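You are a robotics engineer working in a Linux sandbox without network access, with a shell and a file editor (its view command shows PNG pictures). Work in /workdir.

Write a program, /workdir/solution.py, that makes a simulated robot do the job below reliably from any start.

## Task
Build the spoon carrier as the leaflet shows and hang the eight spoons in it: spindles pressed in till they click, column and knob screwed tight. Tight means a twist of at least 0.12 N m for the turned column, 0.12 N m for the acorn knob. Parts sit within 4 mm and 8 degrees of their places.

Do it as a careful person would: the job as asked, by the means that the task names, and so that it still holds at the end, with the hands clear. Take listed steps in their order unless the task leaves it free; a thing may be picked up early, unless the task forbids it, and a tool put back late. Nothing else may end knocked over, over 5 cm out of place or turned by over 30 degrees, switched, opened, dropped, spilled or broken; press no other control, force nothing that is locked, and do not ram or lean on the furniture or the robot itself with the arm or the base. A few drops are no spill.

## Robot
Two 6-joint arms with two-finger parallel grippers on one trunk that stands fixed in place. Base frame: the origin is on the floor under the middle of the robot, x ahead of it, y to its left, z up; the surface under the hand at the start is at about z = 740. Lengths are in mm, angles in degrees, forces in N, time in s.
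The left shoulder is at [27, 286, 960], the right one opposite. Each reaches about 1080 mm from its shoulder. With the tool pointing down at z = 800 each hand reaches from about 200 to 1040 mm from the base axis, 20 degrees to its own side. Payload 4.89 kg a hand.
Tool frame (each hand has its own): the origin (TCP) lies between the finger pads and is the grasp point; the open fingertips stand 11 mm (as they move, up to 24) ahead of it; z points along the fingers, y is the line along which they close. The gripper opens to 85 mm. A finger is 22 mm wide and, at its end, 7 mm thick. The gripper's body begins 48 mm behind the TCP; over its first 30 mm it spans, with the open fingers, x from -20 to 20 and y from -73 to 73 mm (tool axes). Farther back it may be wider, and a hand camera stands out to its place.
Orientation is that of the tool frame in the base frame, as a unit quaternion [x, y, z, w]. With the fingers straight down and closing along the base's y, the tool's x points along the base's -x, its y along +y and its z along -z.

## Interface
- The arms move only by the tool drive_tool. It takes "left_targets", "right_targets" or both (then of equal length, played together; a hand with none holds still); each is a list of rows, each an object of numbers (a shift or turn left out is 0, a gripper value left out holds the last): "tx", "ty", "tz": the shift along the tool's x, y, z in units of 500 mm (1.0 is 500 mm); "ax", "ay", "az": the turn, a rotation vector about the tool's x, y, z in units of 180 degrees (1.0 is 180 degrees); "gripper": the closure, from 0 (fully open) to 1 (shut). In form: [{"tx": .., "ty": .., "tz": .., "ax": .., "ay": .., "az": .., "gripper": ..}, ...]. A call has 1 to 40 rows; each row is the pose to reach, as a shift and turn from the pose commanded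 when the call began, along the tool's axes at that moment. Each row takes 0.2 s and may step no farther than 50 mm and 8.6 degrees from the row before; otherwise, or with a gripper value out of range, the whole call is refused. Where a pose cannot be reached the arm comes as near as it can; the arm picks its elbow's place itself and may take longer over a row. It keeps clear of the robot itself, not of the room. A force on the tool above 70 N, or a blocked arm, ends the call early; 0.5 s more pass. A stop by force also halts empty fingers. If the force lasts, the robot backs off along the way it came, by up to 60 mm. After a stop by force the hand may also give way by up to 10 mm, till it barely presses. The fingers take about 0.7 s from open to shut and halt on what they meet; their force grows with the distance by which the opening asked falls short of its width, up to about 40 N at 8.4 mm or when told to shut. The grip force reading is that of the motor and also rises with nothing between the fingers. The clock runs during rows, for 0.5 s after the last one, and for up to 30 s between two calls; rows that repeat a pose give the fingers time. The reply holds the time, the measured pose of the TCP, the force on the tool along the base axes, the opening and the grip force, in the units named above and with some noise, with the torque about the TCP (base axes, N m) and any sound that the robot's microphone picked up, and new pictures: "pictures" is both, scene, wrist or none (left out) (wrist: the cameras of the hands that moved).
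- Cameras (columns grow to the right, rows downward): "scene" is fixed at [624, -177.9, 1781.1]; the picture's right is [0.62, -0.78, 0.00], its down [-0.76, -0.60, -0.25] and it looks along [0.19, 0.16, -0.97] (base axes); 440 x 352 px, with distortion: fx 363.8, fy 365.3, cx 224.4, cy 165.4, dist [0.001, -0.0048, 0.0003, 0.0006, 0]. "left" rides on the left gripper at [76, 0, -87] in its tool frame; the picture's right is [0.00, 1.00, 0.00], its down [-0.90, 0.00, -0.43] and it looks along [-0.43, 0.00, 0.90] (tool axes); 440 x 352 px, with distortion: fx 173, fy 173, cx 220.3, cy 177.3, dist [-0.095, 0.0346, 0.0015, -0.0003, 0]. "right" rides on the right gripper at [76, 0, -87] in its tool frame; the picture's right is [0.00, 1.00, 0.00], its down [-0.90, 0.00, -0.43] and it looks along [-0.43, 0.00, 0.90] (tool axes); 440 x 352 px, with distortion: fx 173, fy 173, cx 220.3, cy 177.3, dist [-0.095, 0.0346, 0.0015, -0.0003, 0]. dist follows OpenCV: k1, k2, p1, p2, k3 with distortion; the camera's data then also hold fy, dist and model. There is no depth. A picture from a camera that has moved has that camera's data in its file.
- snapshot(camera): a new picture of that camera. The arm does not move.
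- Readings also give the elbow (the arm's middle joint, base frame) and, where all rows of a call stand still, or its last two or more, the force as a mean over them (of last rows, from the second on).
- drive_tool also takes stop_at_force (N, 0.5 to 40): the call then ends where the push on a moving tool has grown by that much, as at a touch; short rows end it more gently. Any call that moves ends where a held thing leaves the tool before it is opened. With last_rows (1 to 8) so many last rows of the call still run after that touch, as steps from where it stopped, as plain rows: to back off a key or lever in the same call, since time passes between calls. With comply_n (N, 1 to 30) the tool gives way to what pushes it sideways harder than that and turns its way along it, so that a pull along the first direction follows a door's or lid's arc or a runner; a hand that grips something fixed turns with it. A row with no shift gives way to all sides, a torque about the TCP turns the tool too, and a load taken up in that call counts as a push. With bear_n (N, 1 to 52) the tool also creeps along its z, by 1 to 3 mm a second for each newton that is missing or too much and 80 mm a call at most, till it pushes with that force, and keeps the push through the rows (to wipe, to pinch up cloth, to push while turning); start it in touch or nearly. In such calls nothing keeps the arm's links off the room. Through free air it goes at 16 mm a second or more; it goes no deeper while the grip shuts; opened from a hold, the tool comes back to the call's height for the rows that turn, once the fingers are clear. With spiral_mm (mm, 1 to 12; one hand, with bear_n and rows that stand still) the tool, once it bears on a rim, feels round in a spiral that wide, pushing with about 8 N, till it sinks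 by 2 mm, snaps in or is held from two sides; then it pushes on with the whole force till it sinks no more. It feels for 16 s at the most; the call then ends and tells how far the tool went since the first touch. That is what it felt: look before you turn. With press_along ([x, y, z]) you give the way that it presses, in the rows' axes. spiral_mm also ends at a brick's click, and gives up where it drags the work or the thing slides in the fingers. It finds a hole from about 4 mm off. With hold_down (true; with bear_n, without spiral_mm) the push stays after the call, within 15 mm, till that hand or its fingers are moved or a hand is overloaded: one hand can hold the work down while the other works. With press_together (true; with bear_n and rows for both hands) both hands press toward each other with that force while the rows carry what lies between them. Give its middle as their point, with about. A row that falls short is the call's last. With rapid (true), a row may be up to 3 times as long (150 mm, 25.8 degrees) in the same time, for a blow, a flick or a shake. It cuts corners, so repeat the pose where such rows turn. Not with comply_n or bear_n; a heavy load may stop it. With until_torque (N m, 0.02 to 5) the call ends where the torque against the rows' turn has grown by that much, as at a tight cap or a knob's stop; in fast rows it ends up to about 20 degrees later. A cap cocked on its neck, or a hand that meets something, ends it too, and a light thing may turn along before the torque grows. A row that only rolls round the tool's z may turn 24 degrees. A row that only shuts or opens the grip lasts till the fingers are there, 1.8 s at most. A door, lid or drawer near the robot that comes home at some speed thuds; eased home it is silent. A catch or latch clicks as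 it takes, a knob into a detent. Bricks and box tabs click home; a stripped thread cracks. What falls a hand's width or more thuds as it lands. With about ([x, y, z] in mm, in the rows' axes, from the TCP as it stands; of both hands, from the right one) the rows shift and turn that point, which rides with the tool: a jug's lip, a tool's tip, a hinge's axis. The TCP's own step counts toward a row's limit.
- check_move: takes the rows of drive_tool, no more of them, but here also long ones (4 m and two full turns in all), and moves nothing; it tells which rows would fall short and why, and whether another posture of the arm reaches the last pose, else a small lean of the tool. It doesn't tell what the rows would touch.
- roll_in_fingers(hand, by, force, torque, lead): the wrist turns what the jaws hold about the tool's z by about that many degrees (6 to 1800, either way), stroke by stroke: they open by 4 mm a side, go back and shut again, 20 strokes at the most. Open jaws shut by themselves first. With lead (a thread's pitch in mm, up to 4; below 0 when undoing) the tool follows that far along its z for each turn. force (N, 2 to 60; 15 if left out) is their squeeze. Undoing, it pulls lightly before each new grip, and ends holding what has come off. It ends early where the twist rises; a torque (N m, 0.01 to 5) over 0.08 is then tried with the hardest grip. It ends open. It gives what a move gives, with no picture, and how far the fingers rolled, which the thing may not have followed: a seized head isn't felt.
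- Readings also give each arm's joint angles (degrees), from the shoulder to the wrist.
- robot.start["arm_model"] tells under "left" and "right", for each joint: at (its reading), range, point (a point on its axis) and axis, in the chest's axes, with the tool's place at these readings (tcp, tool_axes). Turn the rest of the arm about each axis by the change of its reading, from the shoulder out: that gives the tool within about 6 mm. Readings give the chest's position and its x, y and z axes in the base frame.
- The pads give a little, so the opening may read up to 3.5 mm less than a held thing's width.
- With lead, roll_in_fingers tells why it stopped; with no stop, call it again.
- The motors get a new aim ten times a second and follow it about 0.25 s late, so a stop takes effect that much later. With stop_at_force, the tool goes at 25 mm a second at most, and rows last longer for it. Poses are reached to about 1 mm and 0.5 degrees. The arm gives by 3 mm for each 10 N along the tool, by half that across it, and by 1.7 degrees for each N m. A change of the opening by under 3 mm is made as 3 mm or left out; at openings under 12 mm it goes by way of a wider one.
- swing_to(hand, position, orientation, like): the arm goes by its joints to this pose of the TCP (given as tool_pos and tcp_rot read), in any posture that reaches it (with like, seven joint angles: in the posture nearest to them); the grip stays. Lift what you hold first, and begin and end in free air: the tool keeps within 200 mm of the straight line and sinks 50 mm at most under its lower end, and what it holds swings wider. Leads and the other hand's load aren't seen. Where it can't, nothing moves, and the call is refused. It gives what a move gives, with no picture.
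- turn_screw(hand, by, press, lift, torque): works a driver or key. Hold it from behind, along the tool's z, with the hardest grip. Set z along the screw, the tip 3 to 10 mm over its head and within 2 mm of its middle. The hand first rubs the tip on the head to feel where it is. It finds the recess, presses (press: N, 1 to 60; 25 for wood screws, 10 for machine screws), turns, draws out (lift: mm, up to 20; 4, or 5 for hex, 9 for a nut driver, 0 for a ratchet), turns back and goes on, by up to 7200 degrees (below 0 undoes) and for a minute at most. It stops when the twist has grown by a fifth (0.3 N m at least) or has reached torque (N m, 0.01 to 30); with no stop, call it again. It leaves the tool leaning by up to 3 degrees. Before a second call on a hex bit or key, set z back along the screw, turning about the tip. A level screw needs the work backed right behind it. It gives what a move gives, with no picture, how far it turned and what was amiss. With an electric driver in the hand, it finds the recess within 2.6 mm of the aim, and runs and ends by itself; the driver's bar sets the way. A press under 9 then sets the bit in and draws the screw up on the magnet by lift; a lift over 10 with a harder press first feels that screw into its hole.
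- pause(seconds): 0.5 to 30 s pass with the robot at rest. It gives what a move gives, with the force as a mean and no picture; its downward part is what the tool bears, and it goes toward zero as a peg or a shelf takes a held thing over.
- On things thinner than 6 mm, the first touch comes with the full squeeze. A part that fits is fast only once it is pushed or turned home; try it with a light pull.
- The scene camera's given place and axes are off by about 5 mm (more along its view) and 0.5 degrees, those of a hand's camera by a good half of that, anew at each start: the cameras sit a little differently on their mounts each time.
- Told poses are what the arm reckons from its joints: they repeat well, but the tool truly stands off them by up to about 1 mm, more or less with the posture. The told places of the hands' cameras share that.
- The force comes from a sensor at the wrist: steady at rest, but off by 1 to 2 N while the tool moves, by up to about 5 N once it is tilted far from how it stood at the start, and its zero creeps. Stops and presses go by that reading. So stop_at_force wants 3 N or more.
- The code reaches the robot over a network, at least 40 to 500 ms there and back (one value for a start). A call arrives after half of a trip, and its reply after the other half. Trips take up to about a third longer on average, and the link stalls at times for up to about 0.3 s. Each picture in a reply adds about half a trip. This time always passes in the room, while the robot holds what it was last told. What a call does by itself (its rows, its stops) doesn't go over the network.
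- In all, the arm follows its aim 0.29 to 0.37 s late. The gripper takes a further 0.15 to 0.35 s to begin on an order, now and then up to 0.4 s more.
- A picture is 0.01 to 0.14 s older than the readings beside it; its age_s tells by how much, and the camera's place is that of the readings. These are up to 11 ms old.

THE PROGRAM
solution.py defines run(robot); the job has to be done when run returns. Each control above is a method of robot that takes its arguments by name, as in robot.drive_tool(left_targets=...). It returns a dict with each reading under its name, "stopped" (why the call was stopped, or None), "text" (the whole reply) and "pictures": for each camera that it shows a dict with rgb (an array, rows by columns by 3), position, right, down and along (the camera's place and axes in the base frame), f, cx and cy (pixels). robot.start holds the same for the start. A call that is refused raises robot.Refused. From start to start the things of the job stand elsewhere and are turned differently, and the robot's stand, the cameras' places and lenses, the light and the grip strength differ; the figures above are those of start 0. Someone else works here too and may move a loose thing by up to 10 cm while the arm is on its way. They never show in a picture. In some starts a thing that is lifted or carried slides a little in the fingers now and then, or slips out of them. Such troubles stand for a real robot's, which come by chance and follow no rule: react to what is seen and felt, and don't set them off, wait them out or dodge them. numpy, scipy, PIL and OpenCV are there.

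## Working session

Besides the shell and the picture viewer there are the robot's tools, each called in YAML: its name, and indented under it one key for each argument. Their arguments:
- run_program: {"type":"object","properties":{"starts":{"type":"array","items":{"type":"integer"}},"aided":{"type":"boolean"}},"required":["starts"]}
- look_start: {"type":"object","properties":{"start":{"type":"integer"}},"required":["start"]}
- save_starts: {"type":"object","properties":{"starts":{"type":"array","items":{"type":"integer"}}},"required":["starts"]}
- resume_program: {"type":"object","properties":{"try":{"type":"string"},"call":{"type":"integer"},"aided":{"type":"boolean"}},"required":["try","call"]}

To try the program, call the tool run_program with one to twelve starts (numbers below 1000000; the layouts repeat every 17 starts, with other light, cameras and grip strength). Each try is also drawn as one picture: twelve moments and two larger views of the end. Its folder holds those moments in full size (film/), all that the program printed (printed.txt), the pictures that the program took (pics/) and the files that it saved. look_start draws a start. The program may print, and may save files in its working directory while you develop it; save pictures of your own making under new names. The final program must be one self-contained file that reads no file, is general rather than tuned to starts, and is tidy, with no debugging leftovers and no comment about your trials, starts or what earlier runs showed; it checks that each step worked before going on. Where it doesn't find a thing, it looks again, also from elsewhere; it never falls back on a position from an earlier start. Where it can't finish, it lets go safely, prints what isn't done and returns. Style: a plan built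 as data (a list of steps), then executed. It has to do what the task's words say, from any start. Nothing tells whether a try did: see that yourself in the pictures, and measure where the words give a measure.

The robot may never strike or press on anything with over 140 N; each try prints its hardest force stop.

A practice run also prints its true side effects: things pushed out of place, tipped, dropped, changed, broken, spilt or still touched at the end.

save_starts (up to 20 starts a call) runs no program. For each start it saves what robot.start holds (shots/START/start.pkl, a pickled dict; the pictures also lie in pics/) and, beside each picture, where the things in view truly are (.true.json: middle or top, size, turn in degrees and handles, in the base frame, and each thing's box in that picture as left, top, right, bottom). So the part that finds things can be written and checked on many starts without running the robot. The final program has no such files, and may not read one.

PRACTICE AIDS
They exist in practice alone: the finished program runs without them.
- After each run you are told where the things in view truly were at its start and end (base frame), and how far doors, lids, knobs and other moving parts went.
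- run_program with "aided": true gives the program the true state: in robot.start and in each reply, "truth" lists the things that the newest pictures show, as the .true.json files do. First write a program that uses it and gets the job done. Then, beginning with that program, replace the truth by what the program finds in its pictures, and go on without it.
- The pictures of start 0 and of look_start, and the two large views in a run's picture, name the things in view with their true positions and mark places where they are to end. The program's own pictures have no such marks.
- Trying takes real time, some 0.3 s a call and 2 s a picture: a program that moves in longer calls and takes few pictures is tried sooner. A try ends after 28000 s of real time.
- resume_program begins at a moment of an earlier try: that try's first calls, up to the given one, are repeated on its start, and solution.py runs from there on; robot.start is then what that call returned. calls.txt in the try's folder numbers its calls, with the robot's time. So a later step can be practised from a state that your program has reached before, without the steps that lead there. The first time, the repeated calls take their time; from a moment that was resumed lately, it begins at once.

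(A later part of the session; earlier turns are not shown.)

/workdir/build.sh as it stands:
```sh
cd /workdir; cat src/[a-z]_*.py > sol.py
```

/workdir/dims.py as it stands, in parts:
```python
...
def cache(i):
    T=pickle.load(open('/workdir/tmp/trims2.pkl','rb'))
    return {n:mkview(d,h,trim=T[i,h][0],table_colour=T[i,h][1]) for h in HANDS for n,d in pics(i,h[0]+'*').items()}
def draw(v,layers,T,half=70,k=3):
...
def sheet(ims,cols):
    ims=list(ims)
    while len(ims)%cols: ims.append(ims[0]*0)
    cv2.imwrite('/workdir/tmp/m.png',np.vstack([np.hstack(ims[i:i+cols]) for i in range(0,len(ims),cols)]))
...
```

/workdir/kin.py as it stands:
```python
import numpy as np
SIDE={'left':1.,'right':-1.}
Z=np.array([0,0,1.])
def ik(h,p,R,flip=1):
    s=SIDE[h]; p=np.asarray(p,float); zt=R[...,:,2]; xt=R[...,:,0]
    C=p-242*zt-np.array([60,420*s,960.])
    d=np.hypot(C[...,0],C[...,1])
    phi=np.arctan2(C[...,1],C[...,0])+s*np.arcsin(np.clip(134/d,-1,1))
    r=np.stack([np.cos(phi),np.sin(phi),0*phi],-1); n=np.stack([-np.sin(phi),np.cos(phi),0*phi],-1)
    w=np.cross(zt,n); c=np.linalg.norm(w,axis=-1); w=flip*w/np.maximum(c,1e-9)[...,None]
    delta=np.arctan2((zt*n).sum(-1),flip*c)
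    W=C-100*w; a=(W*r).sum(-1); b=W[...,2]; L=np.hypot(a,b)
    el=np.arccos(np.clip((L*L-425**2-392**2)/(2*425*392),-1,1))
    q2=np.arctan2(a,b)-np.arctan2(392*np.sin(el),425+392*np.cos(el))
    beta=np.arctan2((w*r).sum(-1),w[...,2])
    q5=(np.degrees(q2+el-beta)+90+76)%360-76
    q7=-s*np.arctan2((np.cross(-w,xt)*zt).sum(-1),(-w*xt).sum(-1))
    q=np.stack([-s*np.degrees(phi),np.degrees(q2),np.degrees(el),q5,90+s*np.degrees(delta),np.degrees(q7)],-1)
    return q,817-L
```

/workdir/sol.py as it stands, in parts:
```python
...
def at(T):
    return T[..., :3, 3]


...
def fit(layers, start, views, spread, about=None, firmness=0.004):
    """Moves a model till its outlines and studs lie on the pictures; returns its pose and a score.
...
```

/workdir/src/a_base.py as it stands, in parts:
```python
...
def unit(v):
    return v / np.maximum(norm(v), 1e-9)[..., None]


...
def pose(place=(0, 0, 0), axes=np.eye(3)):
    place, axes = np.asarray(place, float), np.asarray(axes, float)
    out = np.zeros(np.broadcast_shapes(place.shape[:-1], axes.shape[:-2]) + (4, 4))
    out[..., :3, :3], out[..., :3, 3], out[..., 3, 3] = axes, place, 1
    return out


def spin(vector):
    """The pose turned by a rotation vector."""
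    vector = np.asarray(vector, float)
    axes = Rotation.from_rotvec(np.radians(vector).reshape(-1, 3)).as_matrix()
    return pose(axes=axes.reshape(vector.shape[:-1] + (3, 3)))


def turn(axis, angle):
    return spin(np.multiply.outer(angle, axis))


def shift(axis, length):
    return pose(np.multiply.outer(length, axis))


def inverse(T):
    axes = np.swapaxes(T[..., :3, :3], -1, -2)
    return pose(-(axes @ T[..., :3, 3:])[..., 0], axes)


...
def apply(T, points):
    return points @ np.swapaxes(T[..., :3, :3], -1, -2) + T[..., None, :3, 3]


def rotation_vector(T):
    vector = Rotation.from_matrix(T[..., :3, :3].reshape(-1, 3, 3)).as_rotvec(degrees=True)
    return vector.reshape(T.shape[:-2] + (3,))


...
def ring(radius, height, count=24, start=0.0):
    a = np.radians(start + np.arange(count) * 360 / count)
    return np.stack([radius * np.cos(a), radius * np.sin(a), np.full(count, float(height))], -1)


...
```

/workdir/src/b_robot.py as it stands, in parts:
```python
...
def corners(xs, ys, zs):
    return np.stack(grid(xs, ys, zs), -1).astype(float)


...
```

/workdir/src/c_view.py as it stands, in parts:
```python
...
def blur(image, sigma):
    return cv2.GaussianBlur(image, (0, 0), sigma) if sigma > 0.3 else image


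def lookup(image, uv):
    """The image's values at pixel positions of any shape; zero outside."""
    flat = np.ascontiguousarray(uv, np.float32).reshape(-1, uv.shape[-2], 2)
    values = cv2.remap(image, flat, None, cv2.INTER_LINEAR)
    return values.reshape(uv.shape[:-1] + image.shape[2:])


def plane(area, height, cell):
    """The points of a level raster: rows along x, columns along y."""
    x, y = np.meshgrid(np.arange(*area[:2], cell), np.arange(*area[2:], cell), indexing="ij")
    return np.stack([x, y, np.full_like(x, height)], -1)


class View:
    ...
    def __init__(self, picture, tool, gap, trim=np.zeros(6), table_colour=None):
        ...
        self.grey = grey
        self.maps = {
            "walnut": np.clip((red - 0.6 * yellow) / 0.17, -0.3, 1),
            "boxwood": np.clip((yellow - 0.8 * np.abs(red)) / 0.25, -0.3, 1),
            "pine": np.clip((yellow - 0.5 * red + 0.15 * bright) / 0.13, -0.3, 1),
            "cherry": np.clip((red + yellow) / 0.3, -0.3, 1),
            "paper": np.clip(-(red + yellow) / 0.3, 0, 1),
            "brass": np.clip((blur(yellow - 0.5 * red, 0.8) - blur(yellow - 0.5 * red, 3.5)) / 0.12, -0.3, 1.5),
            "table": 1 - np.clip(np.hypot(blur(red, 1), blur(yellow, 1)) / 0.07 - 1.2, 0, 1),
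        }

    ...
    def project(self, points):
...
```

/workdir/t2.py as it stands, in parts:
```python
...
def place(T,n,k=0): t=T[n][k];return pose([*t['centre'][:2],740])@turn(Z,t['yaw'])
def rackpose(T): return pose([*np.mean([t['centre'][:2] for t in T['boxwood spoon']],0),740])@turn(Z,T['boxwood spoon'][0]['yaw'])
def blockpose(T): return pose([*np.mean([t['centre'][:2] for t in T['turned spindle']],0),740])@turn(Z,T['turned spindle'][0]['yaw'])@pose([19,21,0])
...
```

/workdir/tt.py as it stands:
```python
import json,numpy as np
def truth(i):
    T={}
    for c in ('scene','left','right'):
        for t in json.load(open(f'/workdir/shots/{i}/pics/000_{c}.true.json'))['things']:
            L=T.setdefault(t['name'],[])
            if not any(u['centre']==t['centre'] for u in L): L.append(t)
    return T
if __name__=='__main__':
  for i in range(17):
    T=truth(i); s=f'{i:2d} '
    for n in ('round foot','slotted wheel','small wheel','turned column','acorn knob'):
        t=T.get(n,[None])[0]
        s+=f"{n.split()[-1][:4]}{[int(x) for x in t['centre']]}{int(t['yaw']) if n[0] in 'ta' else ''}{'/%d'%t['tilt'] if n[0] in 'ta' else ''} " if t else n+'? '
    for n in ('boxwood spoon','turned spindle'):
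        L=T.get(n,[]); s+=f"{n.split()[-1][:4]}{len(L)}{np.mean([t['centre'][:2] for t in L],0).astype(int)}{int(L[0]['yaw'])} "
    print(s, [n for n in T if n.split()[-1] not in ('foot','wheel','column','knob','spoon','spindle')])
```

```bash
cd /workdir && cat lib1.py lib0.py | head -150; cat mont.py; ls runs; ls runs/022_start17; python3 -c "
from tt import *
T=truth(0)
for k,v in T.items(): print(k,v[0])
"
```

```text
import numpy as np, cv2, pickle, os, time
from scipy.spatial.transform import Rotation as Rot
from lib0 import KD,RC,rays,proj,onz,tri,lp,Rx,Ry,Rz,DOWN,CAM,ALONG
from kin import ik,SIDE,Z
np.set_printoptions(precision=2,suppress=True,linewidth=150)
LO=np.array([-168,-93,6,-64,5,-173.]);HI=np.array([168,110,162,271,168,173.])
def unit(v): v=np.asarray(v,float); return v/np.linalg.norm(v)
def frame(z,x):
    z=unit(z);x=unit(np.asarray(x,float)-z*np.dot(x,z));return np.array([x,np.cross(z,x),z]).T
def ok(h,P,R):
    q,m=ik(h,P,R); return (m>1)&(q>LO).all(-1)&(q<HI).all(-1)
def interp(h,p0,R0,p1,R1,step=45,turn=8):
    for k in (0,1,-1):
        rv=Rot.from_matrix(R0.T@R1).as_rotvec()
        t=np.linspace(0,1,61)
        RR=lambda t:R0@(Rot.from_rotvec(t[:,None]*rv)*Rot.from_rotvec(np.outer(t,[0,0,2*np.pi*k]))).as_matrix()
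        Q=Rot.from_matrix(RR(t)); ang=np.degrees((Q[:-1].inv()*Q[1:]).magnitude().max()*60)
        q,m=ik(h,p0+t[:,None]*(p1-p0),RR(t))
        if np.abs(np.diff(q[:,5])).max()<100 and np.abs(q[1:,5]).max()<174:
            if m.min()<1 or (q[:,:5]<LO[:5]).any() or (q[:,:5]>HI[:5]).any(): raise RuntimeError(f'unreachable {h} {p1} {m.min()} {q.min(0)} {q.max(0)}')
            n=int(max(1,np.ceil(np.linalg.norm(p1-p0)/step),np.ceil(ang/turn)))
            t=np.arange(1,n+1)/n
            return list(zip(p0+t[:,None]*(p1-p0),RR(t)))
    raise RuntimeError(f'no roll {q[-1]}')
class Bot:
    def __init__(s,robot):
        s.r=robot; s.last=robot.start; s.cmd={h:s.pose(h) for h in SIDE}; s.t0=time.time()
    def pose(s,h):
        return np.array(s.last[h+'_tool_pos']),Rot.from_quat(s.last[h+'_tcp_rot']).as_matrix()
    def rep(s,h,what):
        L=s.last;q,Q=s.pose(h);p,R=s.cmd[h]
        extra=[l for l in L['text'].split('\n') if l.split(':')[0] not in L or 'sound' in l]
        extra=[l for l in extra if 'joints allow' not in l]
        other={k:v for k,v in L.items() if not k.startswith(('left','right','chest')) and k not in(str(L['stopped']).split(':')[0],'text','pictures','clock','stopped','truth','arm_model')}
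        print(f"{L['clock']:6.1f} {h[0]} {what}",q,'err',(q-p).round(1),'F',L[h+'_wrist_force'],'T',L[h+'_ft_torque'],'gap',L[h+'_finger_gap'],L[h+'_finger_force'],(L['stopped'] or '').replace('the force on the tool changed by as much as was asked; the commanded pose now lies on the row\'s line, as far along as the tool got','TOUCH'),extra or '',other or '',flush=True)
    def rows(s,h,poses):
        p0,R0=s.cmd[h];out=[]
        for p,R in poses:
            t=R0.T@(p-p0)/500;a=Rot.from_matrix(R0.T@R).as_rotvec()/np.pi
            out.append(dict(zip(('tx','ty','tz','ax','ay','az'),map(float,[*t,*a]))))
        return out
    def play(s,h,poses,gap=None,what='play',**kw):
        n=20 if len(poses)>1 and max(np.degrees(Rot.from_matrix(s.cmd[h][1].T@R).magnitude()) for p,R in poses)>170 else 40
        for i in range(0,len(poses),n):
            part=poses[i:i+n];rows=s.rows(h,part)
            if gap is not None:
                for r in rows:r['gripper']=float(np.clip(1-gap/85,0,1))
            s.last=s.r.drive_tool(**{h+'_targets':rows},**kw)
            s.cmd[h]=part[-1]
            s.rep(h,what)
            if s.last['stopped'] or 'bear_n' in kw or 'comply_n' in kw:
                s.cmd[h]=s.pose(h);break
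        return s.last
    def go(s,h,*wps,step=45,turn=8,hold=1,gap=None,**kw):
        p0,R0=s.cmd[h];poses=[]
        for w in wps:
            p,R=(np.array(w[0],float),w[1]) if len(w)==2 else (np.array(w,float),R0)
            poses+=interp(h,p0,R0,p,R,step,turn);p0,R0=p,R
        return s.play(h,poses+[poses[-1]]*hold,gap,'go',**kw)
    def by(s,h,d,**kw): return s.go(h,s.cmd[h][0]+np.array(d),**kw)
    def grip(s,h,gap,n=1,**kw): return s.play(h,[s.cmd[h]]*n,gap,f'grip{gap}',**kw)
    def call(s,h,name,**kw):
        s.last=getattr(s.r,name)(**kw); s.rep(h,name)
        if name!='pause': s.cmd[h]=s.pose(h)
        return s.last
    def snap(s,c,name):
        r=s.r.snapshot(camera=c)
        pic=r['pictures'][c]; s.truth=r.get('truth')
        pickle.dump(dict(pic=pic,state={k:v for k,v in s.last.items() if k!='pictures'},truth=r.get('truth')),open(f'{name}.pkl','wb'))
        return pic
    def tr(s,*names):
        for t in s.truth or []:
            if any(n in t['name'] for n in names): print('   TRUE',t['name'],t['centre'],t['yaw'],t['tilt'],t['foot_top_z'])
    def look(s,h,target,dist,R,name,**kw):
        p=np.array(target)-dist*(R@ALONG)-R@CAM
        s.go(h,(p,R),**kw)
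        return s.snap(h,name)
import numpy as np, cv2, pickle, os, time
from scipy.spatial.transform import Rotation as Rot, Slerp
DOWN=np.array([[-1.,0,0],[0,1,0],[0,0,-1]])
def Rz(a): return Rot.from_euler('z',a,degrees=True).as_matrix()
def Ry(a): return Rot.from_euler('y',a,degrees=True).as_matrix()
def Rx(a): return Rot.from_euler('x',a,degrees=True).as_matrix()
CAM=np.array([76,0,-87.]); ALONG=np.array([-0.43,0,0.903])
class Bot:
    def __init__(s,robot):
        s.r=robot; s.last=robot.start; s.n=0
    def pose(s,h):
        return np.array(s.last[h+'_tool_pos']),Rot.from_quat(s.last[h+'_tcp_rot']).as_matrix()
    def rows(s,h,p,R,step=45,turn=8,grip=None):
        p0,R0=s.pose(h)
        d=R0.T@(np.array(p)-p0); rv=Rot.from_matrix(R0.T@R).as_rotvec(degrees=True)
        n=int(max(1,np.ceil(np.linalg.norm(d)/step),np.ceil(np.linalg.norm(rv)/turn)))
        out=[]
        for i in range(1,n+1):
            t=d*i/n/500;a=rv*i/n/180
            r=dict(tx=t[0],ty=t[1],tz=t[2],ax=a[0],ay=a[1],az=a[2])
            if grip is not None: r['gripper']=grip
            out.append({k:float(v) for k,v in r.items()})
        return out
    def move(s,h,p,R,step=45,turn=8,grip=None,hold=1,**kw):
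        rows=s.rows(h,p,R,step,turn,grip); rows+= [rows[-1]]*hold
        s.last=s.r.drive_tool(**{h+'_targets':rows[:40]},**kw)
        q,Q=s.pose(h)
        print(h,'move',np.round(p,1),'err',np.round(q-p,1),np.round(Rot.from_matrix(Q@R.T).as_rotvec(degrees=True),2),'stopped',s.last['stopped'],s.last[h+'_joint angles'],s.last[h+'_wrist_force'],'t',s.last['clock'])
        return s.last
    def snap(s,c,name):
        r=s.r.snapshot(camera=c)
        pic=r['pictures'][c]
        pickle.dump(dict(pic=pic,state={k:v for k,v in s.last.items() if k!='pictures'},truth=r.get('truth')),open(f'{name}.pkl','wb'))
        return pic
    def look(s,h,target,dist,R,name,**kw):
        p=np.array(target)-dist*(R@ALONG)-R@CAM
        s.move(h,p,R,**kw)
        return s.snap(h,name)
def KD(pic):
    return np.array([[pic['f'],0,pic['cx']],[0,pic.get('fy',pic['f']),pic['cy']],[0,0,1.]]),np.array(pic.get('dist',np.zeros(5)),float)
def RC(pic): return np.array([pic['right'],pic['down'],pic['along']],float).T
def rays(pic,uv):
    K,D=KD(pic)
    n=cv2.undistortPointsIter(np.array(uv,float).reshape(-1,1,2),K,D,None,None,(3,50,1e-9)).reshape(-1,2)
    d=np.c_[n,np.ones(len(n))]@RC(pic).T
    return d/np.linalg.norm(d,axis=1)[:,None]
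def proj(pic,P):
    K,D=KD(pic)
    q=(np.array(P,float).reshape(-1,3)-pic['position'])@RC(pic)
    return cv2.projectPoints(q,np.zeros(3),np.zeros(3),K,D)[0].reshape(-1,2)
def onz(pic,uv,z):
    d=rays(pic,uv); c=np.array(pic['position']); return c+d*((z-c[2])/d[:,2])[:,None]
def tri(pics,uvs):
    A=np.zeros((3,3));b=np.zeros(3)
    for p,uv in zip(pics,uvs):
        d=rays(p,uv)[0];M=np.eye(3)-np.outer(d,d);A+=M;b+=M@p['position']
    return np.linalg.solve(A,b)
def lp(f): return pickle.load(open(f,'rb'))['pic']
import sys,cv2,numpy as np,pickle
def load(f):
    if f.endswith('.pkl'): return pickle.load(open(f,'rb'))['pic']['rgb'][:,:,::-1]
    return cv2.imread(f)
def mont(files,out,cols=2,k=1.7,rot=False):
    ims=[]
    for f in files:
        im=load(f)
        if rot: im=im[::-1,::-1]
        im=cv2.resize(np.ascontiguousarray(im),None,fx=k,fy=k,interpolation=cv2.INTER_CUBIC)
        cv2.putText(im,f.split('/')[-1],(4,14),0,0.5,(0,255,255),1)
        ims.append(im)
    while len(ims)%cols: ims.append(ims[0]*0)
    cv2.imwrite(out,np.vstack([np.hstack(ims[i:i+cols]) for i in range(0,len(ims),cols)]))
if __name__=='__main__':
    mont(sys.argv[4:],'/workdir/tmp/m.png',int(sys.argv[1]),float(sys.argv[2]),sys.argv[3]=='r')
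002_start15
003_start0
004_start0
005_start0
006_start4
007_start4
008_start4
009_start4
010_start4
011_start4
012_start4
013_start4
014_start4
015_start4
016_start4
017_start4
018_start4
019_start4
020_start4
021_start4
022_start17
022_start18
022_start19
023_start20
023_start21
023_start22
023_start23
023_start24
023_start25
023_start26
023_start27
023_start28
023_start29
023_start30
023_start31
024_start32
024_start33
calls.txt
film
film.png
l_column0.pkl
l_column1.pkl
l_slotted0.pkl
l_slotted1.pkl
l_small0.pkl
l_small1.pkl
l_spindle0.pkl
l_spindle1.pkl
ls0.pkl
ls1.pkl
ls2.pkl
ls3.pkl
pics
printed.txt
r_foot0.pkl
r_foot1.pkl
r_knob0.pkl
r_knob1.pkl
r_spoon0.pkl
r_spoon1.pkl
rs0.pkl
rs1.pkl
rs2.pkl
rs3.pkl
seen.pkl
solution.py
round foot {'name': 'round foot', 'centre': [889.0, -42.0, 766.0], 'size': [124.0, 124.0, 52.0], 'yaw': -79.0, 'tilt': 0, 'foot_top_z': [740.0, 792.0], 'box': [224, 138, 266, 179]}
slotted wheel {'name': 'slotted wheel', 'centre': [749.0, 339.0, 751.0], 'size': [165.0, 165.0, 22.0], 'yaw': -71.0, 'tilt': 0, 'foot_top_z': [740.0, 762.0], 'box': [92, 92, 147, 144]}
small wheel {'name': 'small wheel', 'centre': [715.0, 21.0, 751.0], 'size': [104.0, 104.0, 22.0], 'yaw': -55.0, 'tilt': 0, 'foot_top_z': [740.0, 762.0], 'box': [173, 172, 210, 209]}
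boxwood spoon {'name': 'boxwood spoon', 'centre': [831.0, -181.0, 829.0], 'size': [31.0, 8.0, 130.0], 'yaw': -101.0, 'tilt': 0, 'foot_top_z': [764.0, 894.0], 'box': [272, 191, 282, 202]}
turned column {'name': 'turned column', 'centre': [987.0, 207.0, 755.0], 'size': [30.0, 30.0, 177.0], 'yaw': 155.0, 'tilt': 90, 'foot_top_z': [737.0, 772.0], 'box': [186, 59, 215, 110]}
acorn knob {'name': 'acorn knob', 'centre': [976.0, -257.0, 753.0], 'size': [27.0, 27.0, 38.0], 'yaw': -86.0, 'tilt': 90, 'foot_top_z': [740.0, 767.0], 'box': [314, 173, 328, 184]}
turned spindle {'name': 'turned spindle', 'centre': [913.0, 300.0, 781.0], 'size': [14.0, 14.0, 69.0], 'yaw': -98.0, 'tilt': 0, 'foot_top_z': [747.0, 816.0], 'box': [159, 75, 166, 87]}
```

View /workdir/start0/pics/000_scene.png

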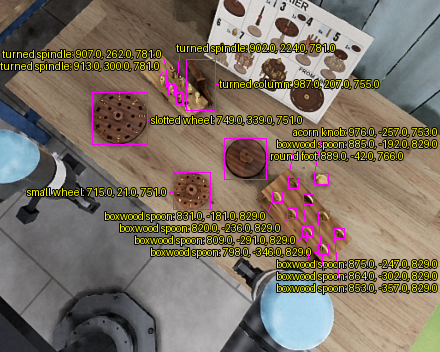

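```bash
cd /workdir && python3 mont.py 4 1.0 n runs/022_start17/ls?.pkl runs/022_start17/rs?.pkl runs/023_start27/ls?.pkl runs/023_start27/rs?.pkl
```

```text
(no output)
```

View /workdir/tmp/m.png

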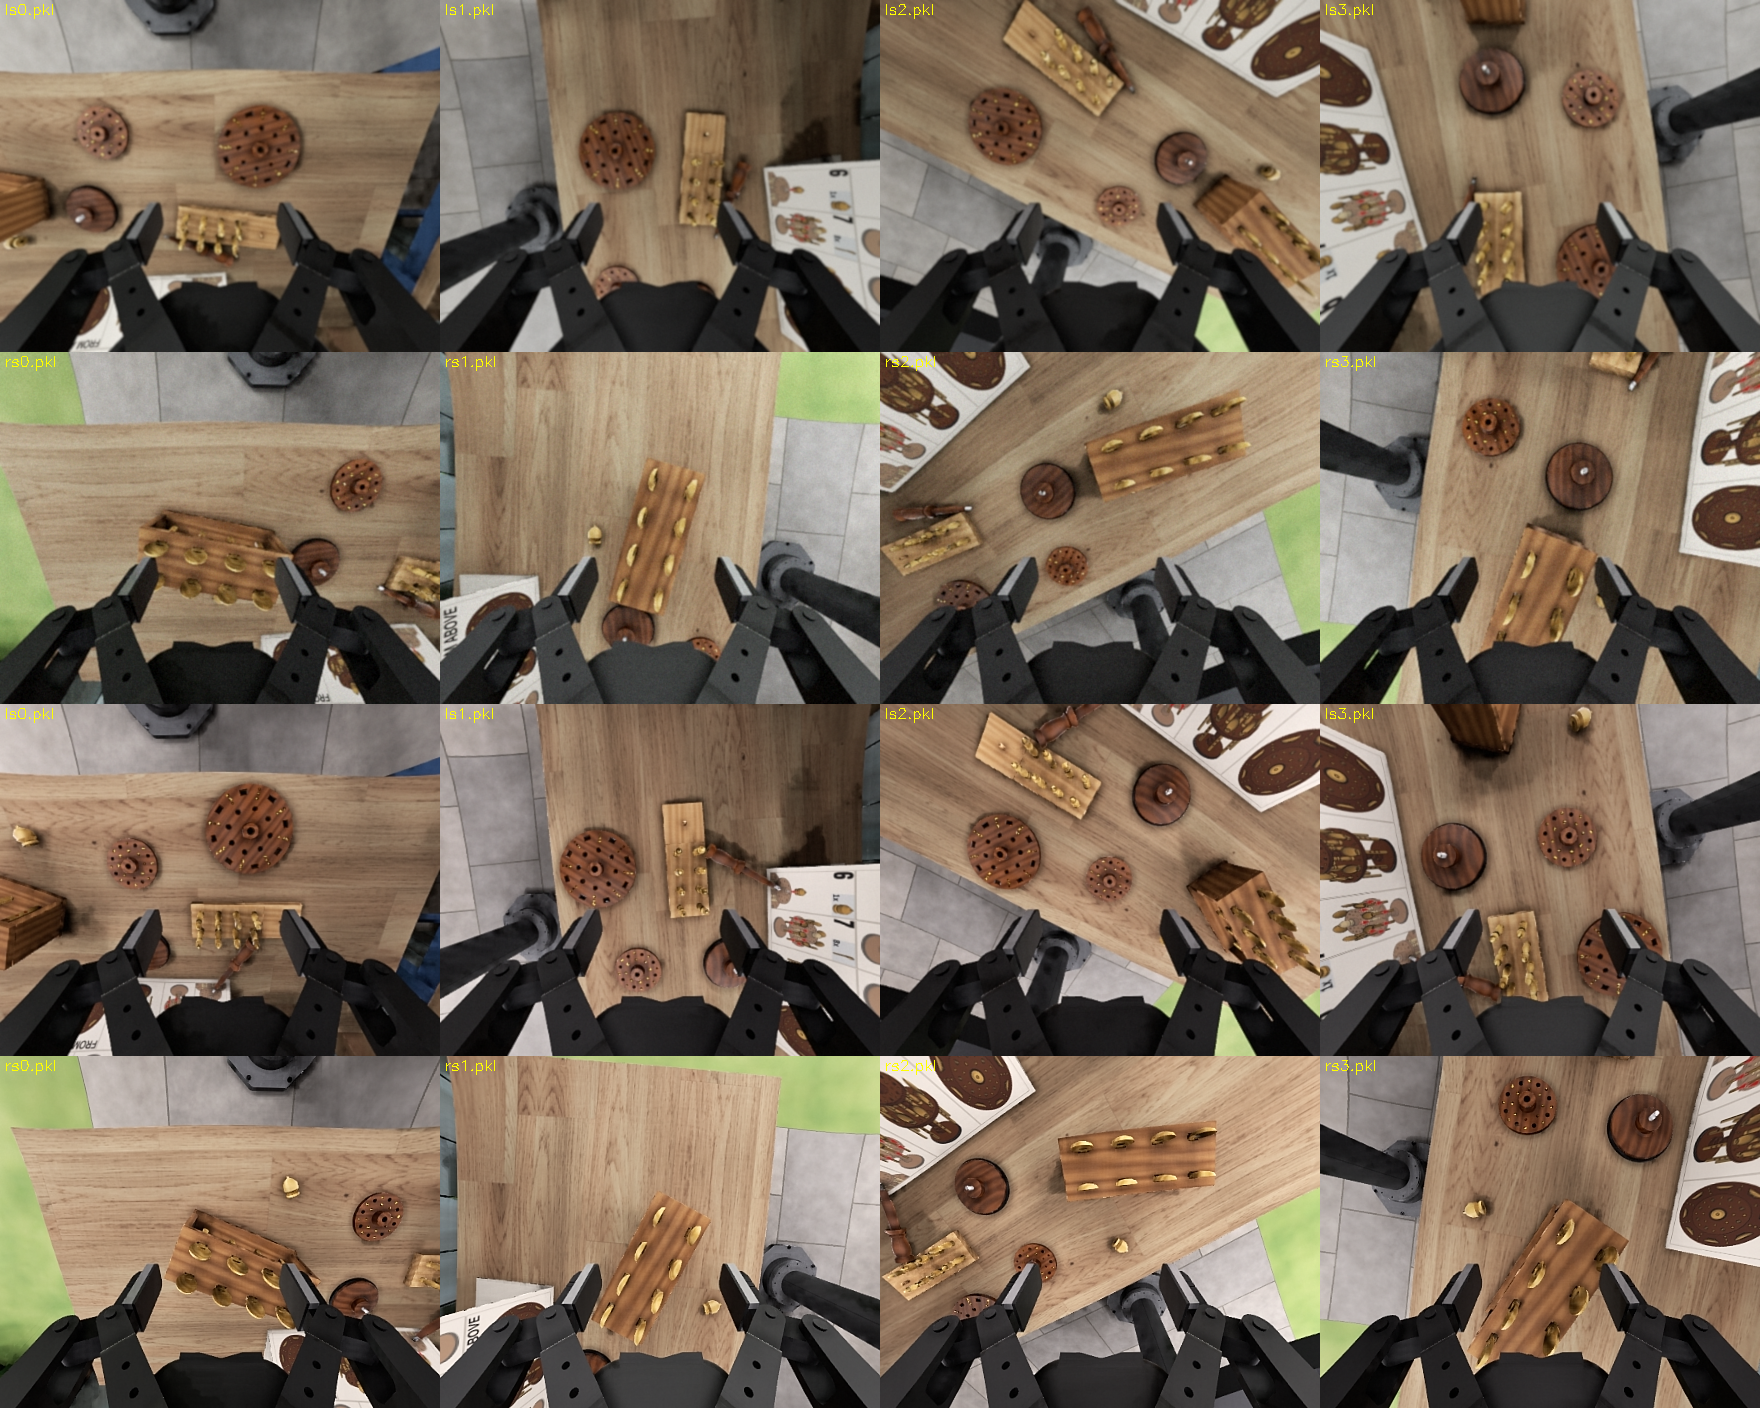

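```bash
cd /workdir && cat > src/d_parts.py <<'EOF'


# ---------------------------------------------------------------- the things

@dataclass
class Layer:
    """What is seen of one material: the outline of convex pieces, or small spots."""
    material: str
    pieces: list = field(default_factory=list)
    spots: np.ndarray = None
    weight: float = 1.0


def lathe(*profile, squash=1.0):
    """The convex pieces of a turned body from its (height, radius) pairs."""
    count = 4 * int(max(4, max(r for _, r in profile) / 6))
    return [np.concatenate([ring(r, s, count) for s, r in np.linspace(a, b, 2 + int(abs(b[0] - a[0]) / 12))])
            * [squash, 1, 1] for a, b in zip(profile, profile[1:])]


def slab(xs, ys, zs):
    """A box as one convex piece, with points along its edges."""
    limits = (xs, ys, zs)
    return [np.concatenate([corners(*[np.linspace(*r, 2 + int((r[1] - r[0]) / 10)) if i == k else r
                                      for i, r in enumerate(limits)]) for k in range(3)])]


def moved(pieces, *poses):
    return [apply(T, piece) for T in poses for piece in pieces]


def circles(radii, height, start):
    return np.concatenate([ring(r, height, 8, start) for r in radii])

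FOOT=[Layer("walnut", lathe((4,59),(14,59),(18,55))+lathe((18,20),(36,20))), Layer("paper", lathe((36,4),(52,4)),weight=.5)]
COLUMN=[Layer("walnut", lathe((0,15),(9,15),(15,11),(22,12.5),(31,13.3),(40,12.8),(52,10.5),(62,9.5),(66,11),(68,10),(76,15),(79,15),(79,7),(141,7),(141,5.2),(162,5.2))), Layer("paper", lathe((162,4),(177,4)),weight=.2)]
SLOTTED=[Layer("walnut", lathe((0,82.5),(10,82.5))), Layer("brass", spots=circles((60,68,76),10.5,22.5)), Layer("hole",spots=np.r_[circles([41],10,22.5),circles([70],10,0)])]
SMALL=[Layer("walnut", lathe((0,52),(10,52))), Layer("brass", spots=circles((28,44),10.5,0)), Layer("hole",spots=circles([41],10,22.5))]
SPINDLE=[Layer("boxwood", lathe((0,4.5),(10,4.5),(10,6.5),(14,5.5),(24,7),(38,4.5),(44,6.5),(48,4.5),(52,6.2),(58,6.2),(61,5),(61,3.1),(66,3.1),(69,1.5)))]
KNOB=[Layer("boxwood", lathe((0,12),(5,12),(5,10),(8,10),(13,13.6),(24,13.6),(31,9),(35,2.5),(38,2)))]
SPOON=[Layer("boxwood", lathe((0,3),(4,6),(87,6),squash=.42)+slab((-2.5,2.5),(-10.5,10.5),(87,94))+lathe((90,7),(96,12.5),(103,15),(109,15.5),(116,14.6),(123,11.5),(128,6.5),(130,2),squash=.26))]
BLOCK=[Layer("pine", slab((-161,79),(-42,42),(0,15)))]
RACK=[Layer("cherry", slab((-121,121),(-48.5,48.5),(100,108))+slab((-121,121),(-48.5,48.5),(0,8))+slab((-121,-113),(-48.5,48.5),(0,108))+slab((113,121),(-48.5,48.5),(0,108)))]
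EOF
cat >> t2.py <<'EOF'
def lying(t,L):
    a=np.radians([t['yaw'],t['tilt']]);ax=np.array([np.cos(a[0])*np.sin(a[1]),np.sin(a[0])*np.sin(a[1]),np.cos(a[1])])
    x=unit(Z-ax*ax[2]);return pose(np.array(t['centre'])-ax*L/2,np.c_[x,np.cross(ax,x),ax])
EOF
sh build.sh; cat > t3.py <<'EOF'
from t2 import *
ims=[]
for i in (3,7):
    V=cache(i);T=tru(i)
    def vs(n): return [V[k] for k in V if n in k]
    print(T['turned column'][0],T['acorn knob'][0])
    for v in vs('foot'): ims.append(draw(v,FOOT,place(T,'round foot')))
    for v in vs('column'): ims.append(draw(v,COLUMN,lying(T['turned column'][0],177)))
    ims.append(draw(vs('slotted')[0],SLOTTED,place(T,'slotted wheel')))
    ims.append(draw(vs('small')[1],SMALL,place(T,'small wheel')))
    ims.append(draw(vs('knob')[0],KNOB,lying(T['acorn knob'][0],38)))
    ims.append(draw(vs('spindle')[1],BLOCK,blockpose(T)))
sheet(ims,4)
EOF
python3 t3.py
```

```text
{'name': 'turned column', 'centre': [1019.0, 22.0, 755.0], 'size': [30.0, 30.0, 177.0], 'yaw': -76.0, 'tilt': 90, 'foot_top_z': [740.0, 770.0], 'box': [194, 82, 249, 99]} {'name': 'acorn knob', 'centre': [706.0, -172.0, 753.0], 'size': [27.0, 27.0, 38.0], 'yaw': -148.0, 'tilt': 90, 'foot_top_z': [740.0, 767.0], 'box': [230, 203, 240, 216]}
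{'name': 'turned column', 'centre': [756.0, 137.0, 755.0], 'size': [30.0, 30.0, 177.0], 'yaw': -3.0, 'tilt': 90, 'foot_top_z': [740.0, 770.0], 'box': [121, 178, 145, 225]} {'name': 'acorn knob', 'centre': [884.0, -95.0, 753.0], 'size': [27.0, 27.0, 38.0], 'yaw': 161.0, 'tilt': 90, 'foot_top_z': [740.0, 767.0], 'box': [168, 134, 176, 145]}
```

View /workdir/tmp/m.png

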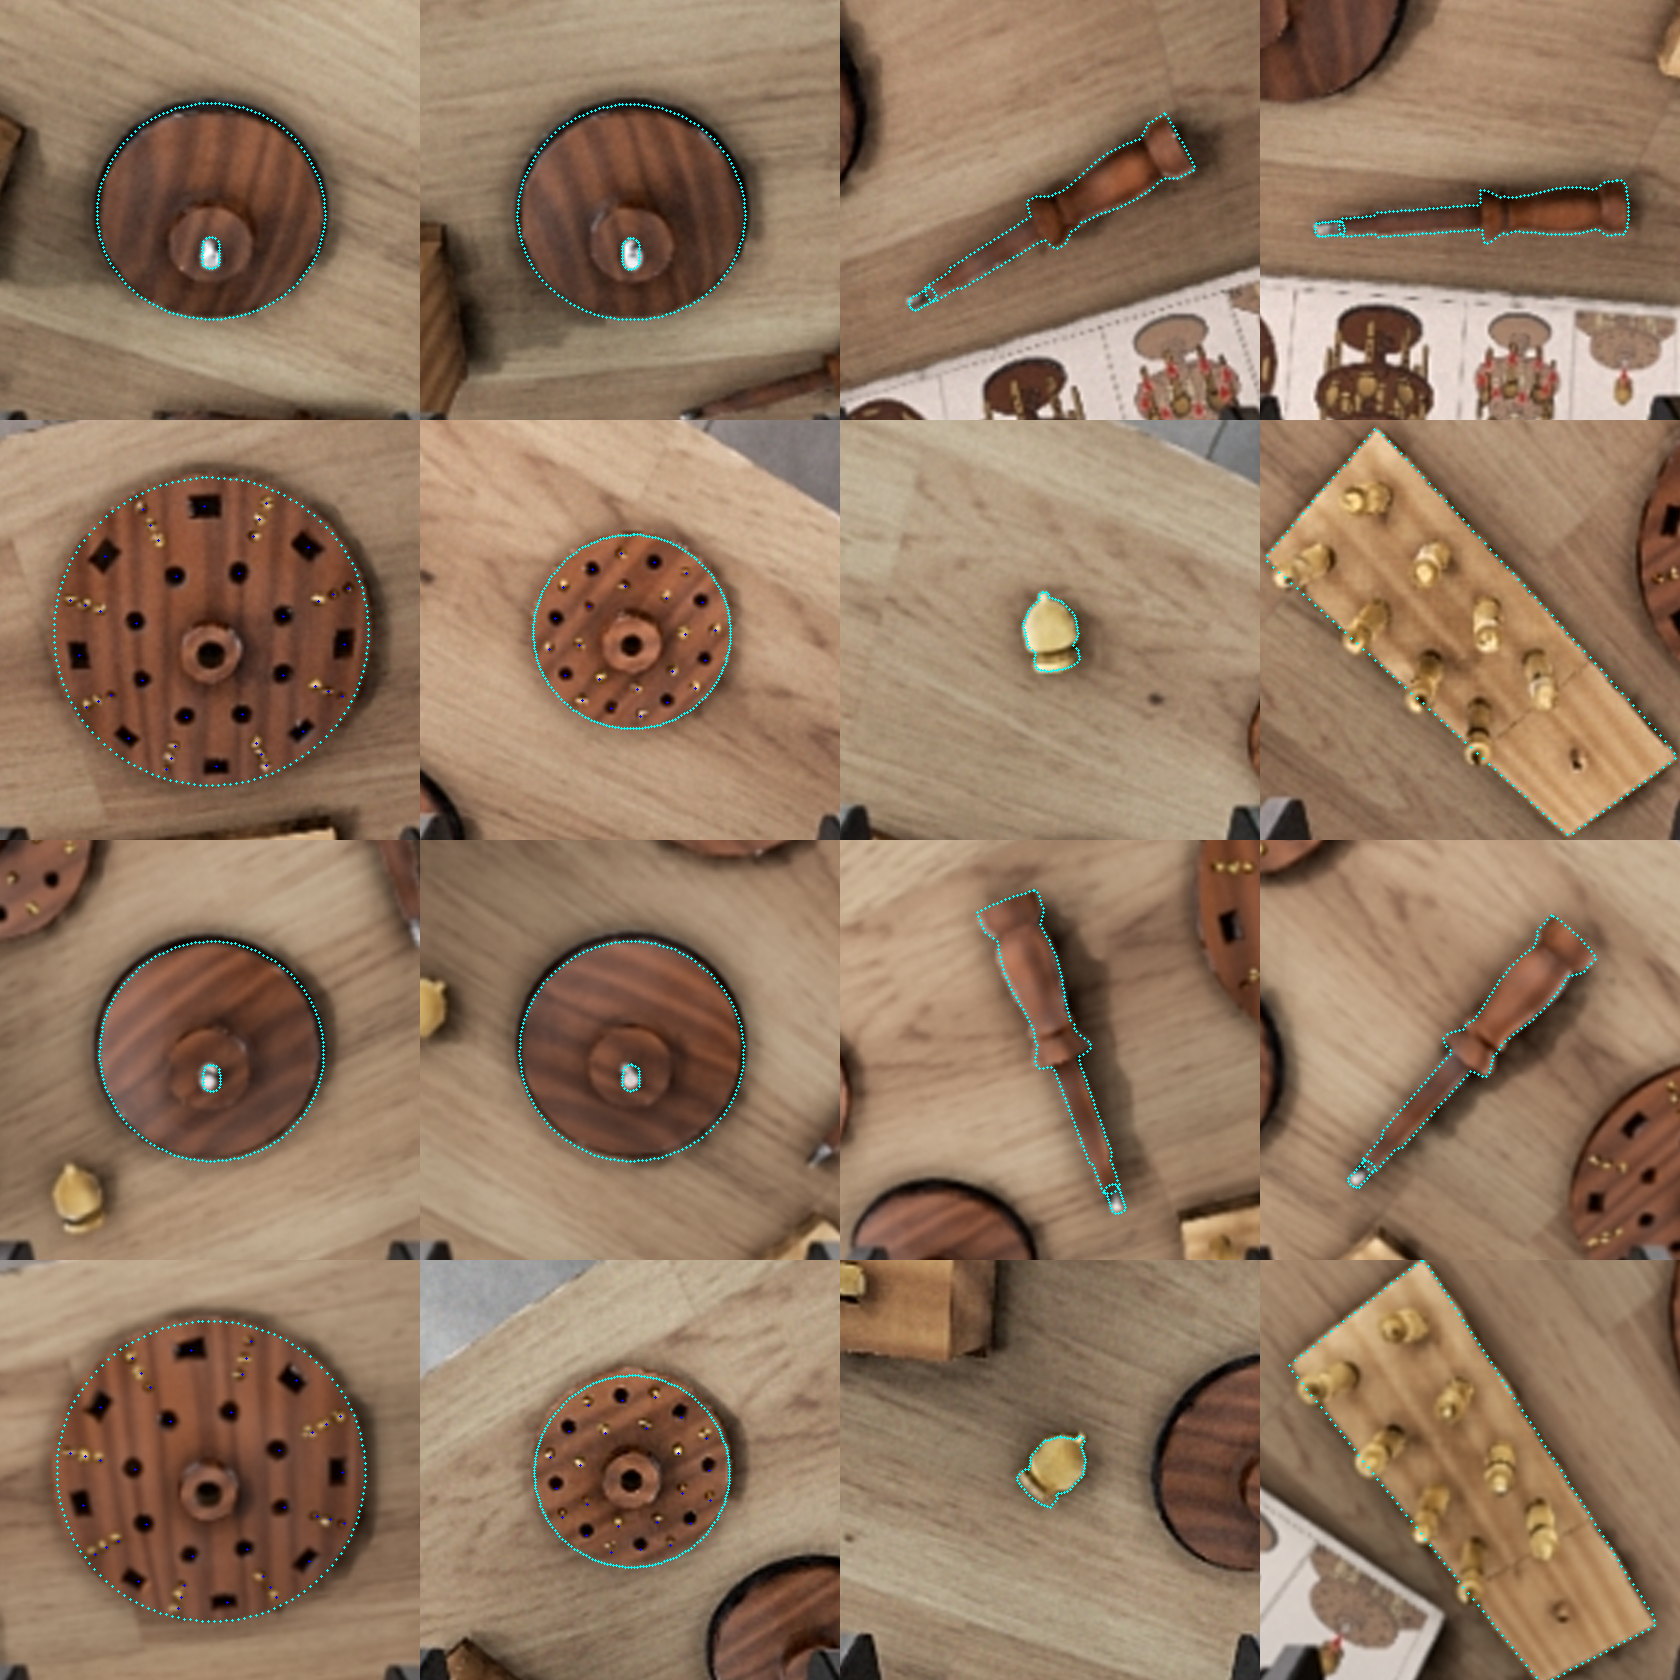

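```bash
cd /workdir && python3 - <<'EOF'
s=open('src/c_view.py').read()
s=s.replace('''            "table": 1 -''','''            "hole": np.clip(1 - blur(grey, 0.8) / (blur(grey, 4) + 5), -0.1, 0.6) / 0.6,
            "table": 1 -''')
open('src/c_view.py','w').write(s)
s=open('src/d_parts.py').read()
s=s.replace("lathe((4,59),(14,59),(18,55))","lathe((8,59),(14,59),(18,55))")
open('src/d_parts.py','w').write(s)
EOF
sh build.sh; cat > t4.py <<'EOF'
from t2 import *
rng=np.random.default_rng(1)
E={}
for i in range(17):
    V=cache(i);T=tru(i)
    def vs(n): return [V[k] for k in V if n in k]
    J=[('foot',FOOT,place(T,'round foot'),(4,4,0,0,0,0),0),('slotted',SLOTTED,place(T,'slotted wheel'),(4,4,0,0,0,6),0),('small',SMALL,place(T,'small wheel'),(4,4,0,0,0,6),0),
       ('column',COLUMN,lying(T['turned column'][0],177),(4,4,4,4,4,0),88),('knob',KNOB,lying(T['acorn knob'][0],38),(0,4,4,15,0,0),19),('spindle',BLOCK,blockpose(T),(4,4,0,0,0,3),0),('spoon',RACK,rackpose(T),(4,4,0,0,0,3),0)]
    for n,L,P,sp,c in J:
      for k,vv in enumerate((vs(n),vs(n)[:1])):
        A=P@shift(Z,c);d=rng.normal(size=6)*sp*.7
        S=A@pose(d[:3])@spin(d[3:])@inverse(A)@P
        t=time.time();F,sc=fit(L,S,vv,sp,S@shift(Z,c));t=time.time()-t
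        D=inverse(A)@F@shift(Z,c)
        E.setdefault((n,k),[]).append([*at(D),*rotation_vector(D),sc,t])
for n,e in E.items():
    e=np.array(e);print(n,'mean',e.mean(0),'\n     sd',e.std(0),'\n    max',np.abs(e[:,:6]).max(0),e[:,6].min().round(2))
EOF
python3 t4.py
```

```text
('foot', 0) mean [ 0.26  0.36  0.    0.    0.   -0.    0.55  0.05] 
     sd [1.15 0.86 0.   0.   0.   0.   0.03 0.01] 
    max [3.03 1.81 0.   0.   0.   0.  ] 0.5
('foot', 1) mean [ 0.38  0.41  0.    0.    0.   -0.    0.56  0.03] 
     sd [1.21 0.95 0.   0.   0.   0.   0.04 0.  ] 
    max [3.32 1.95 0.   0.   0.   0.  ] 0.46
('slotted', 0) mean [ 0.   -0.08  0.    0.    0.    0.13  0.81  0.07] 
     sd [0.66 0.8  0.   0.   0.   0.26 0.04 0.01] 
    max [1.29 1.67 0.   0.   0.   0.61] 0.74
('slotted', 1) mean [-0.06 -0.06  0.    0.    0.    0.11  0.81  0.04] 
     sd [0.61 0.96 0.   0.   0.   0.23 0.04 0.  ] 
    max [1.34 1.85 0.   0.   0.   0.5 ] 0.74
('small', 0) mean [-0.22 -0.29  0.    0.    0.    0.07  0.83  0.07] 
     sd [0.97 0.84 0.   0.   0.   0.36 0.06 0.01] 
    max [2.14 2.79 0.   0.   0.   0.83] 0.74
('small', 1) mean [-0.26 -0.23  0.    0.    0.    0.09  0.83  0.04] 
     sd [1.07 0.89 0.   0.   0.   0.47 0.07 0.01] 
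    max [2.44 2.87 0.   0.   0.   1.1 ] 0.73
('column', 0) mean [ 0.27 -0.8  -0.84  0.61  0.93  0.02  0.23  0.11] 
     sd [2.79 5.13 4.18 3.44 2.49 0.07 0.22 0.01] 
    max [ 5.68 12.16  9.24 10.4   6.39  0.19] 0.01
('column', 1) mean [ 0.53  0.32  1.27 -0.04  0.56 -0.02  0.23  0.06] 
     sd [3.4  3.73 3.33 2.38 2.55 0.07 0.22 0.01] 
    max [8.25 7.65 9.1  5.77 6.33 0.28] 0.01
('knob', 0) mean [ 0.    0.21 -0.69 -0.47 -0.    0.    0.34  0.04] 
     sd [0.   1.63 1.52 3.55 0.   0.   0.04 0.  ] 
    max [0.   3.64 3.17 7.01 0.   0.  ] 0.24
('knob', 1) mean [ 0.    0.18 -0.61 -1.42 -0.    0.    0.36  0.02] 
     sd [0.   1.72 1.58 6.7  0.   0.   0.05 0.  ] 
    max [ 0.    4.2   3.56 16.17  0.    0.  ] 0.24
('spindle', 0) mean [-1.26  1.02  0.    0.    0.   -0.07  0.52  0.05] 
     sd [0.69 0.67 0.   0.   0.   0.33 0.06 0.  ] 
    max [2.19 2.36 0.   0.   0.   0.58] 0.38
('spindle', 1) mean [-1.52  1.59  0.    0.    0.    0.02  0.52  0.03] 
     sd [0.73 0.66 0.   0.   0.   0.33 0.06 0.  ] 
    max [2.75 2.81 0.   0.   0.   0.62] 0.38
('spoon', 0) mean [-0.41  0.59  0.    0.    0.   -0.08  0.38  0.05] 
     sd [1.16 0.95 0.   0.   0.   0.32 0.05 0.  ] 
    max [2.8  2.48 0.   0.   0.   0.66] 0.3
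('spoon', 1) mean [-0.73  0.81  0.    0.    0.   -0.03  0.36  0.03] 
     sd [1.25 1.02 0.   0.   0.   0.37 0.03 0.  ] 
    max [3.1  3.21 0.   0.   0.   0.97] 0.33
```

```bash
cd /workdir && cat > t3.py <<'EOF'
from t2 import *
ims=[]
for i in range(16):
    V=cache(i);T=tru(i)
    def vs(n): return [V[k] for k in V if n in k]
    ims.append(draw(vs('column')[0],COLUMN,lying(T['turned column'][0],177),80,2))
sheet(ims,4)
EOF
python3 t3.py
```

```text
(no output)
```

View /workdir/tmp/m.png

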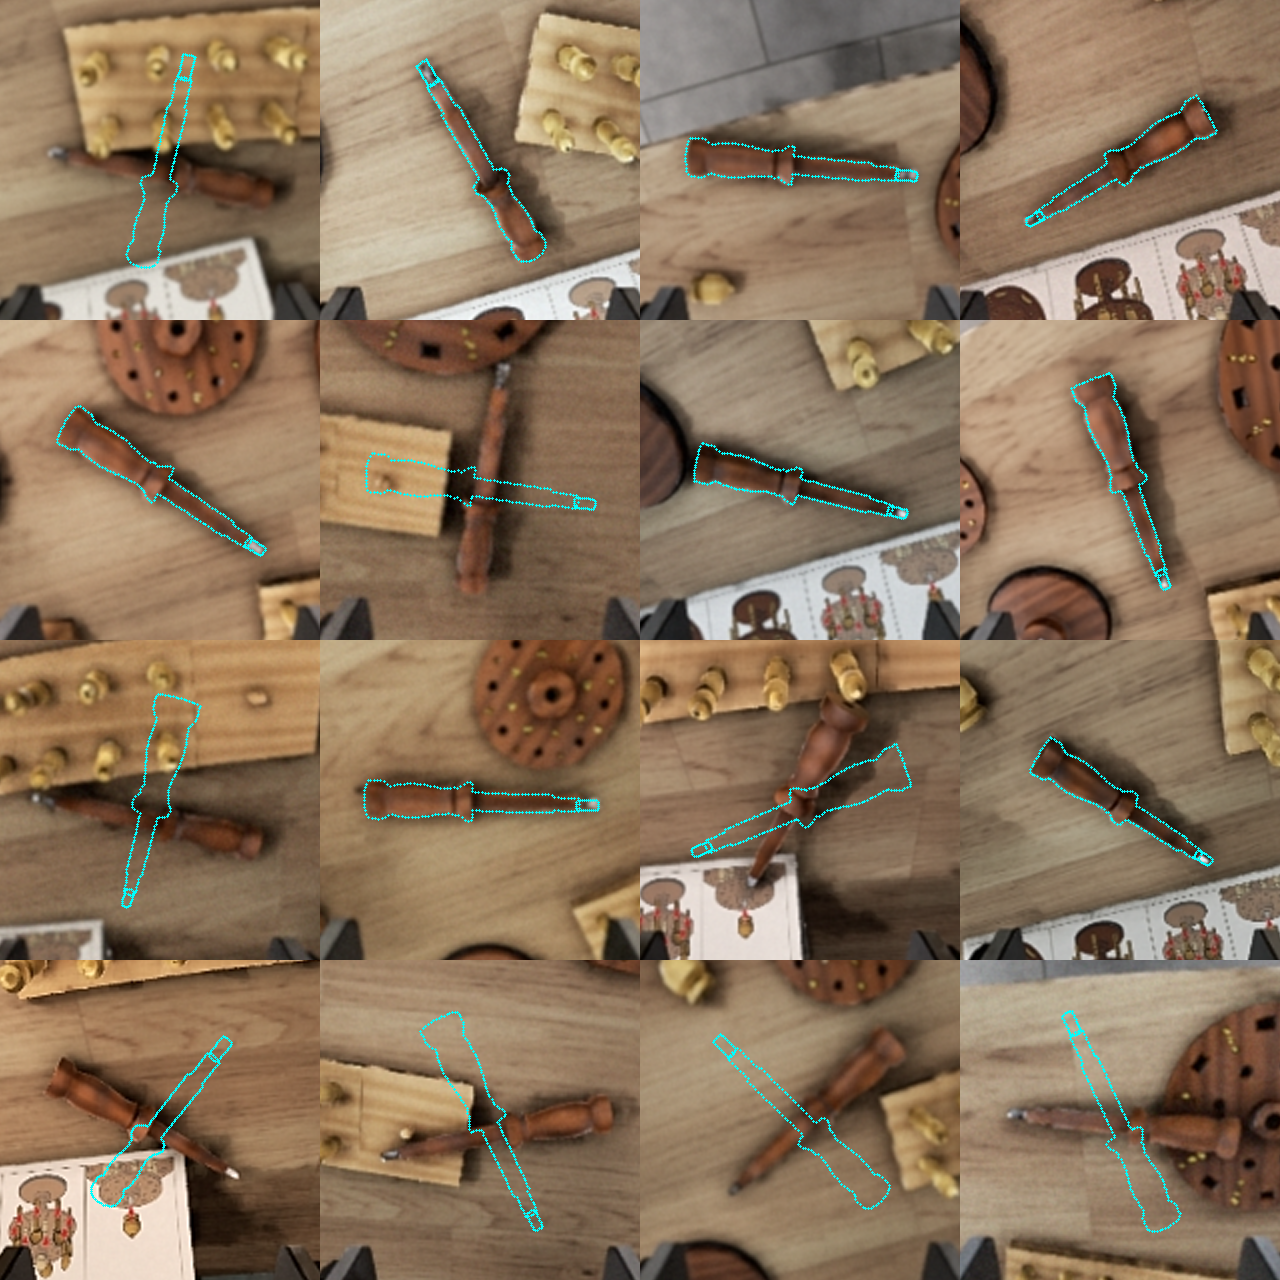

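```bash
cd /workdir && cat > t3.py <<'EOF'
from t2 import *
from scipy.optimize import minimize
ims=[]
for i in (0,3,10,12,7,15):
    V=cache(i);T=tru(i)
    vs=[V[k] for k in V if k[1]=='s']
    o=[]
    for z in (740,):
        P=plane((950,1400,-500,600),z,2)
        a=b=0
        for v in vs:
            uv=v.project(P);w=lookup(v.open,uv)[...,None];a=a+lookup(v.rgb,uv)*w;b=b+w
        o.append(a/(b+1e-3))
    # leaning plane guess
    best=None
    for x0 in range(1030,1150,4):
      for lean in (20,25,30,35,40,45):
        Q=apply(pose([x0,0,740])@turn(Y,lean-90),plane((0,450,-500,600),0,4).reshape(-1,3)).reshape(113,-1,3)
        g=np.array([lookup(v.grey/np.median(v.grey),v.project(Q)) for v in vs]);w=np.array([lookup(v.open,v.project(Q)) for v in vs])
        pm=np.array([lookup(v.maps['paper'],v.project(Q)) for v in vs])
        m=(pm*w).sum(0)/(w.sum(0)+1e-3);var=(w*(pm-m)**2)[:,:50,90:190].sum()/w[:,:50,90:190].sum()
        if best is None or var<best[0]: best=var,x0,lean
    print(i,best)
    Q=apply(pose([best[1],0,740])@turn(Y,best[2]-90),plane((-50,400,-500,600),0,2).reshape(-1,3)).reshape(225,-1,3);a=b=0
    for v in vs:
        uv=v.project(Q);w=lookup(v.open,uv)[...,None];a=a+lookup(v.rgb,uv)*w;b=b+w
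    o.append(a/(b+1e-3))
    ims.append(np.hstack([x[::-1,::-1,::-1] for x in o]).astype(np.uint8))
sheet(ims,1)
EOF
python3 t3.py
```

```text
0 (np.float32(0.015074581), 1086, 35)
3 (np.float32(0.0069991946), 1102, 30)
10 (np.float32(0.0072835283), 1074, 30)
12 (np.float32(0.0073354873), 1090, 30)
7 (np.float32(0.040161103), 1030, 35)
15 (np.float32(0.04148387), 1030, 45)
```

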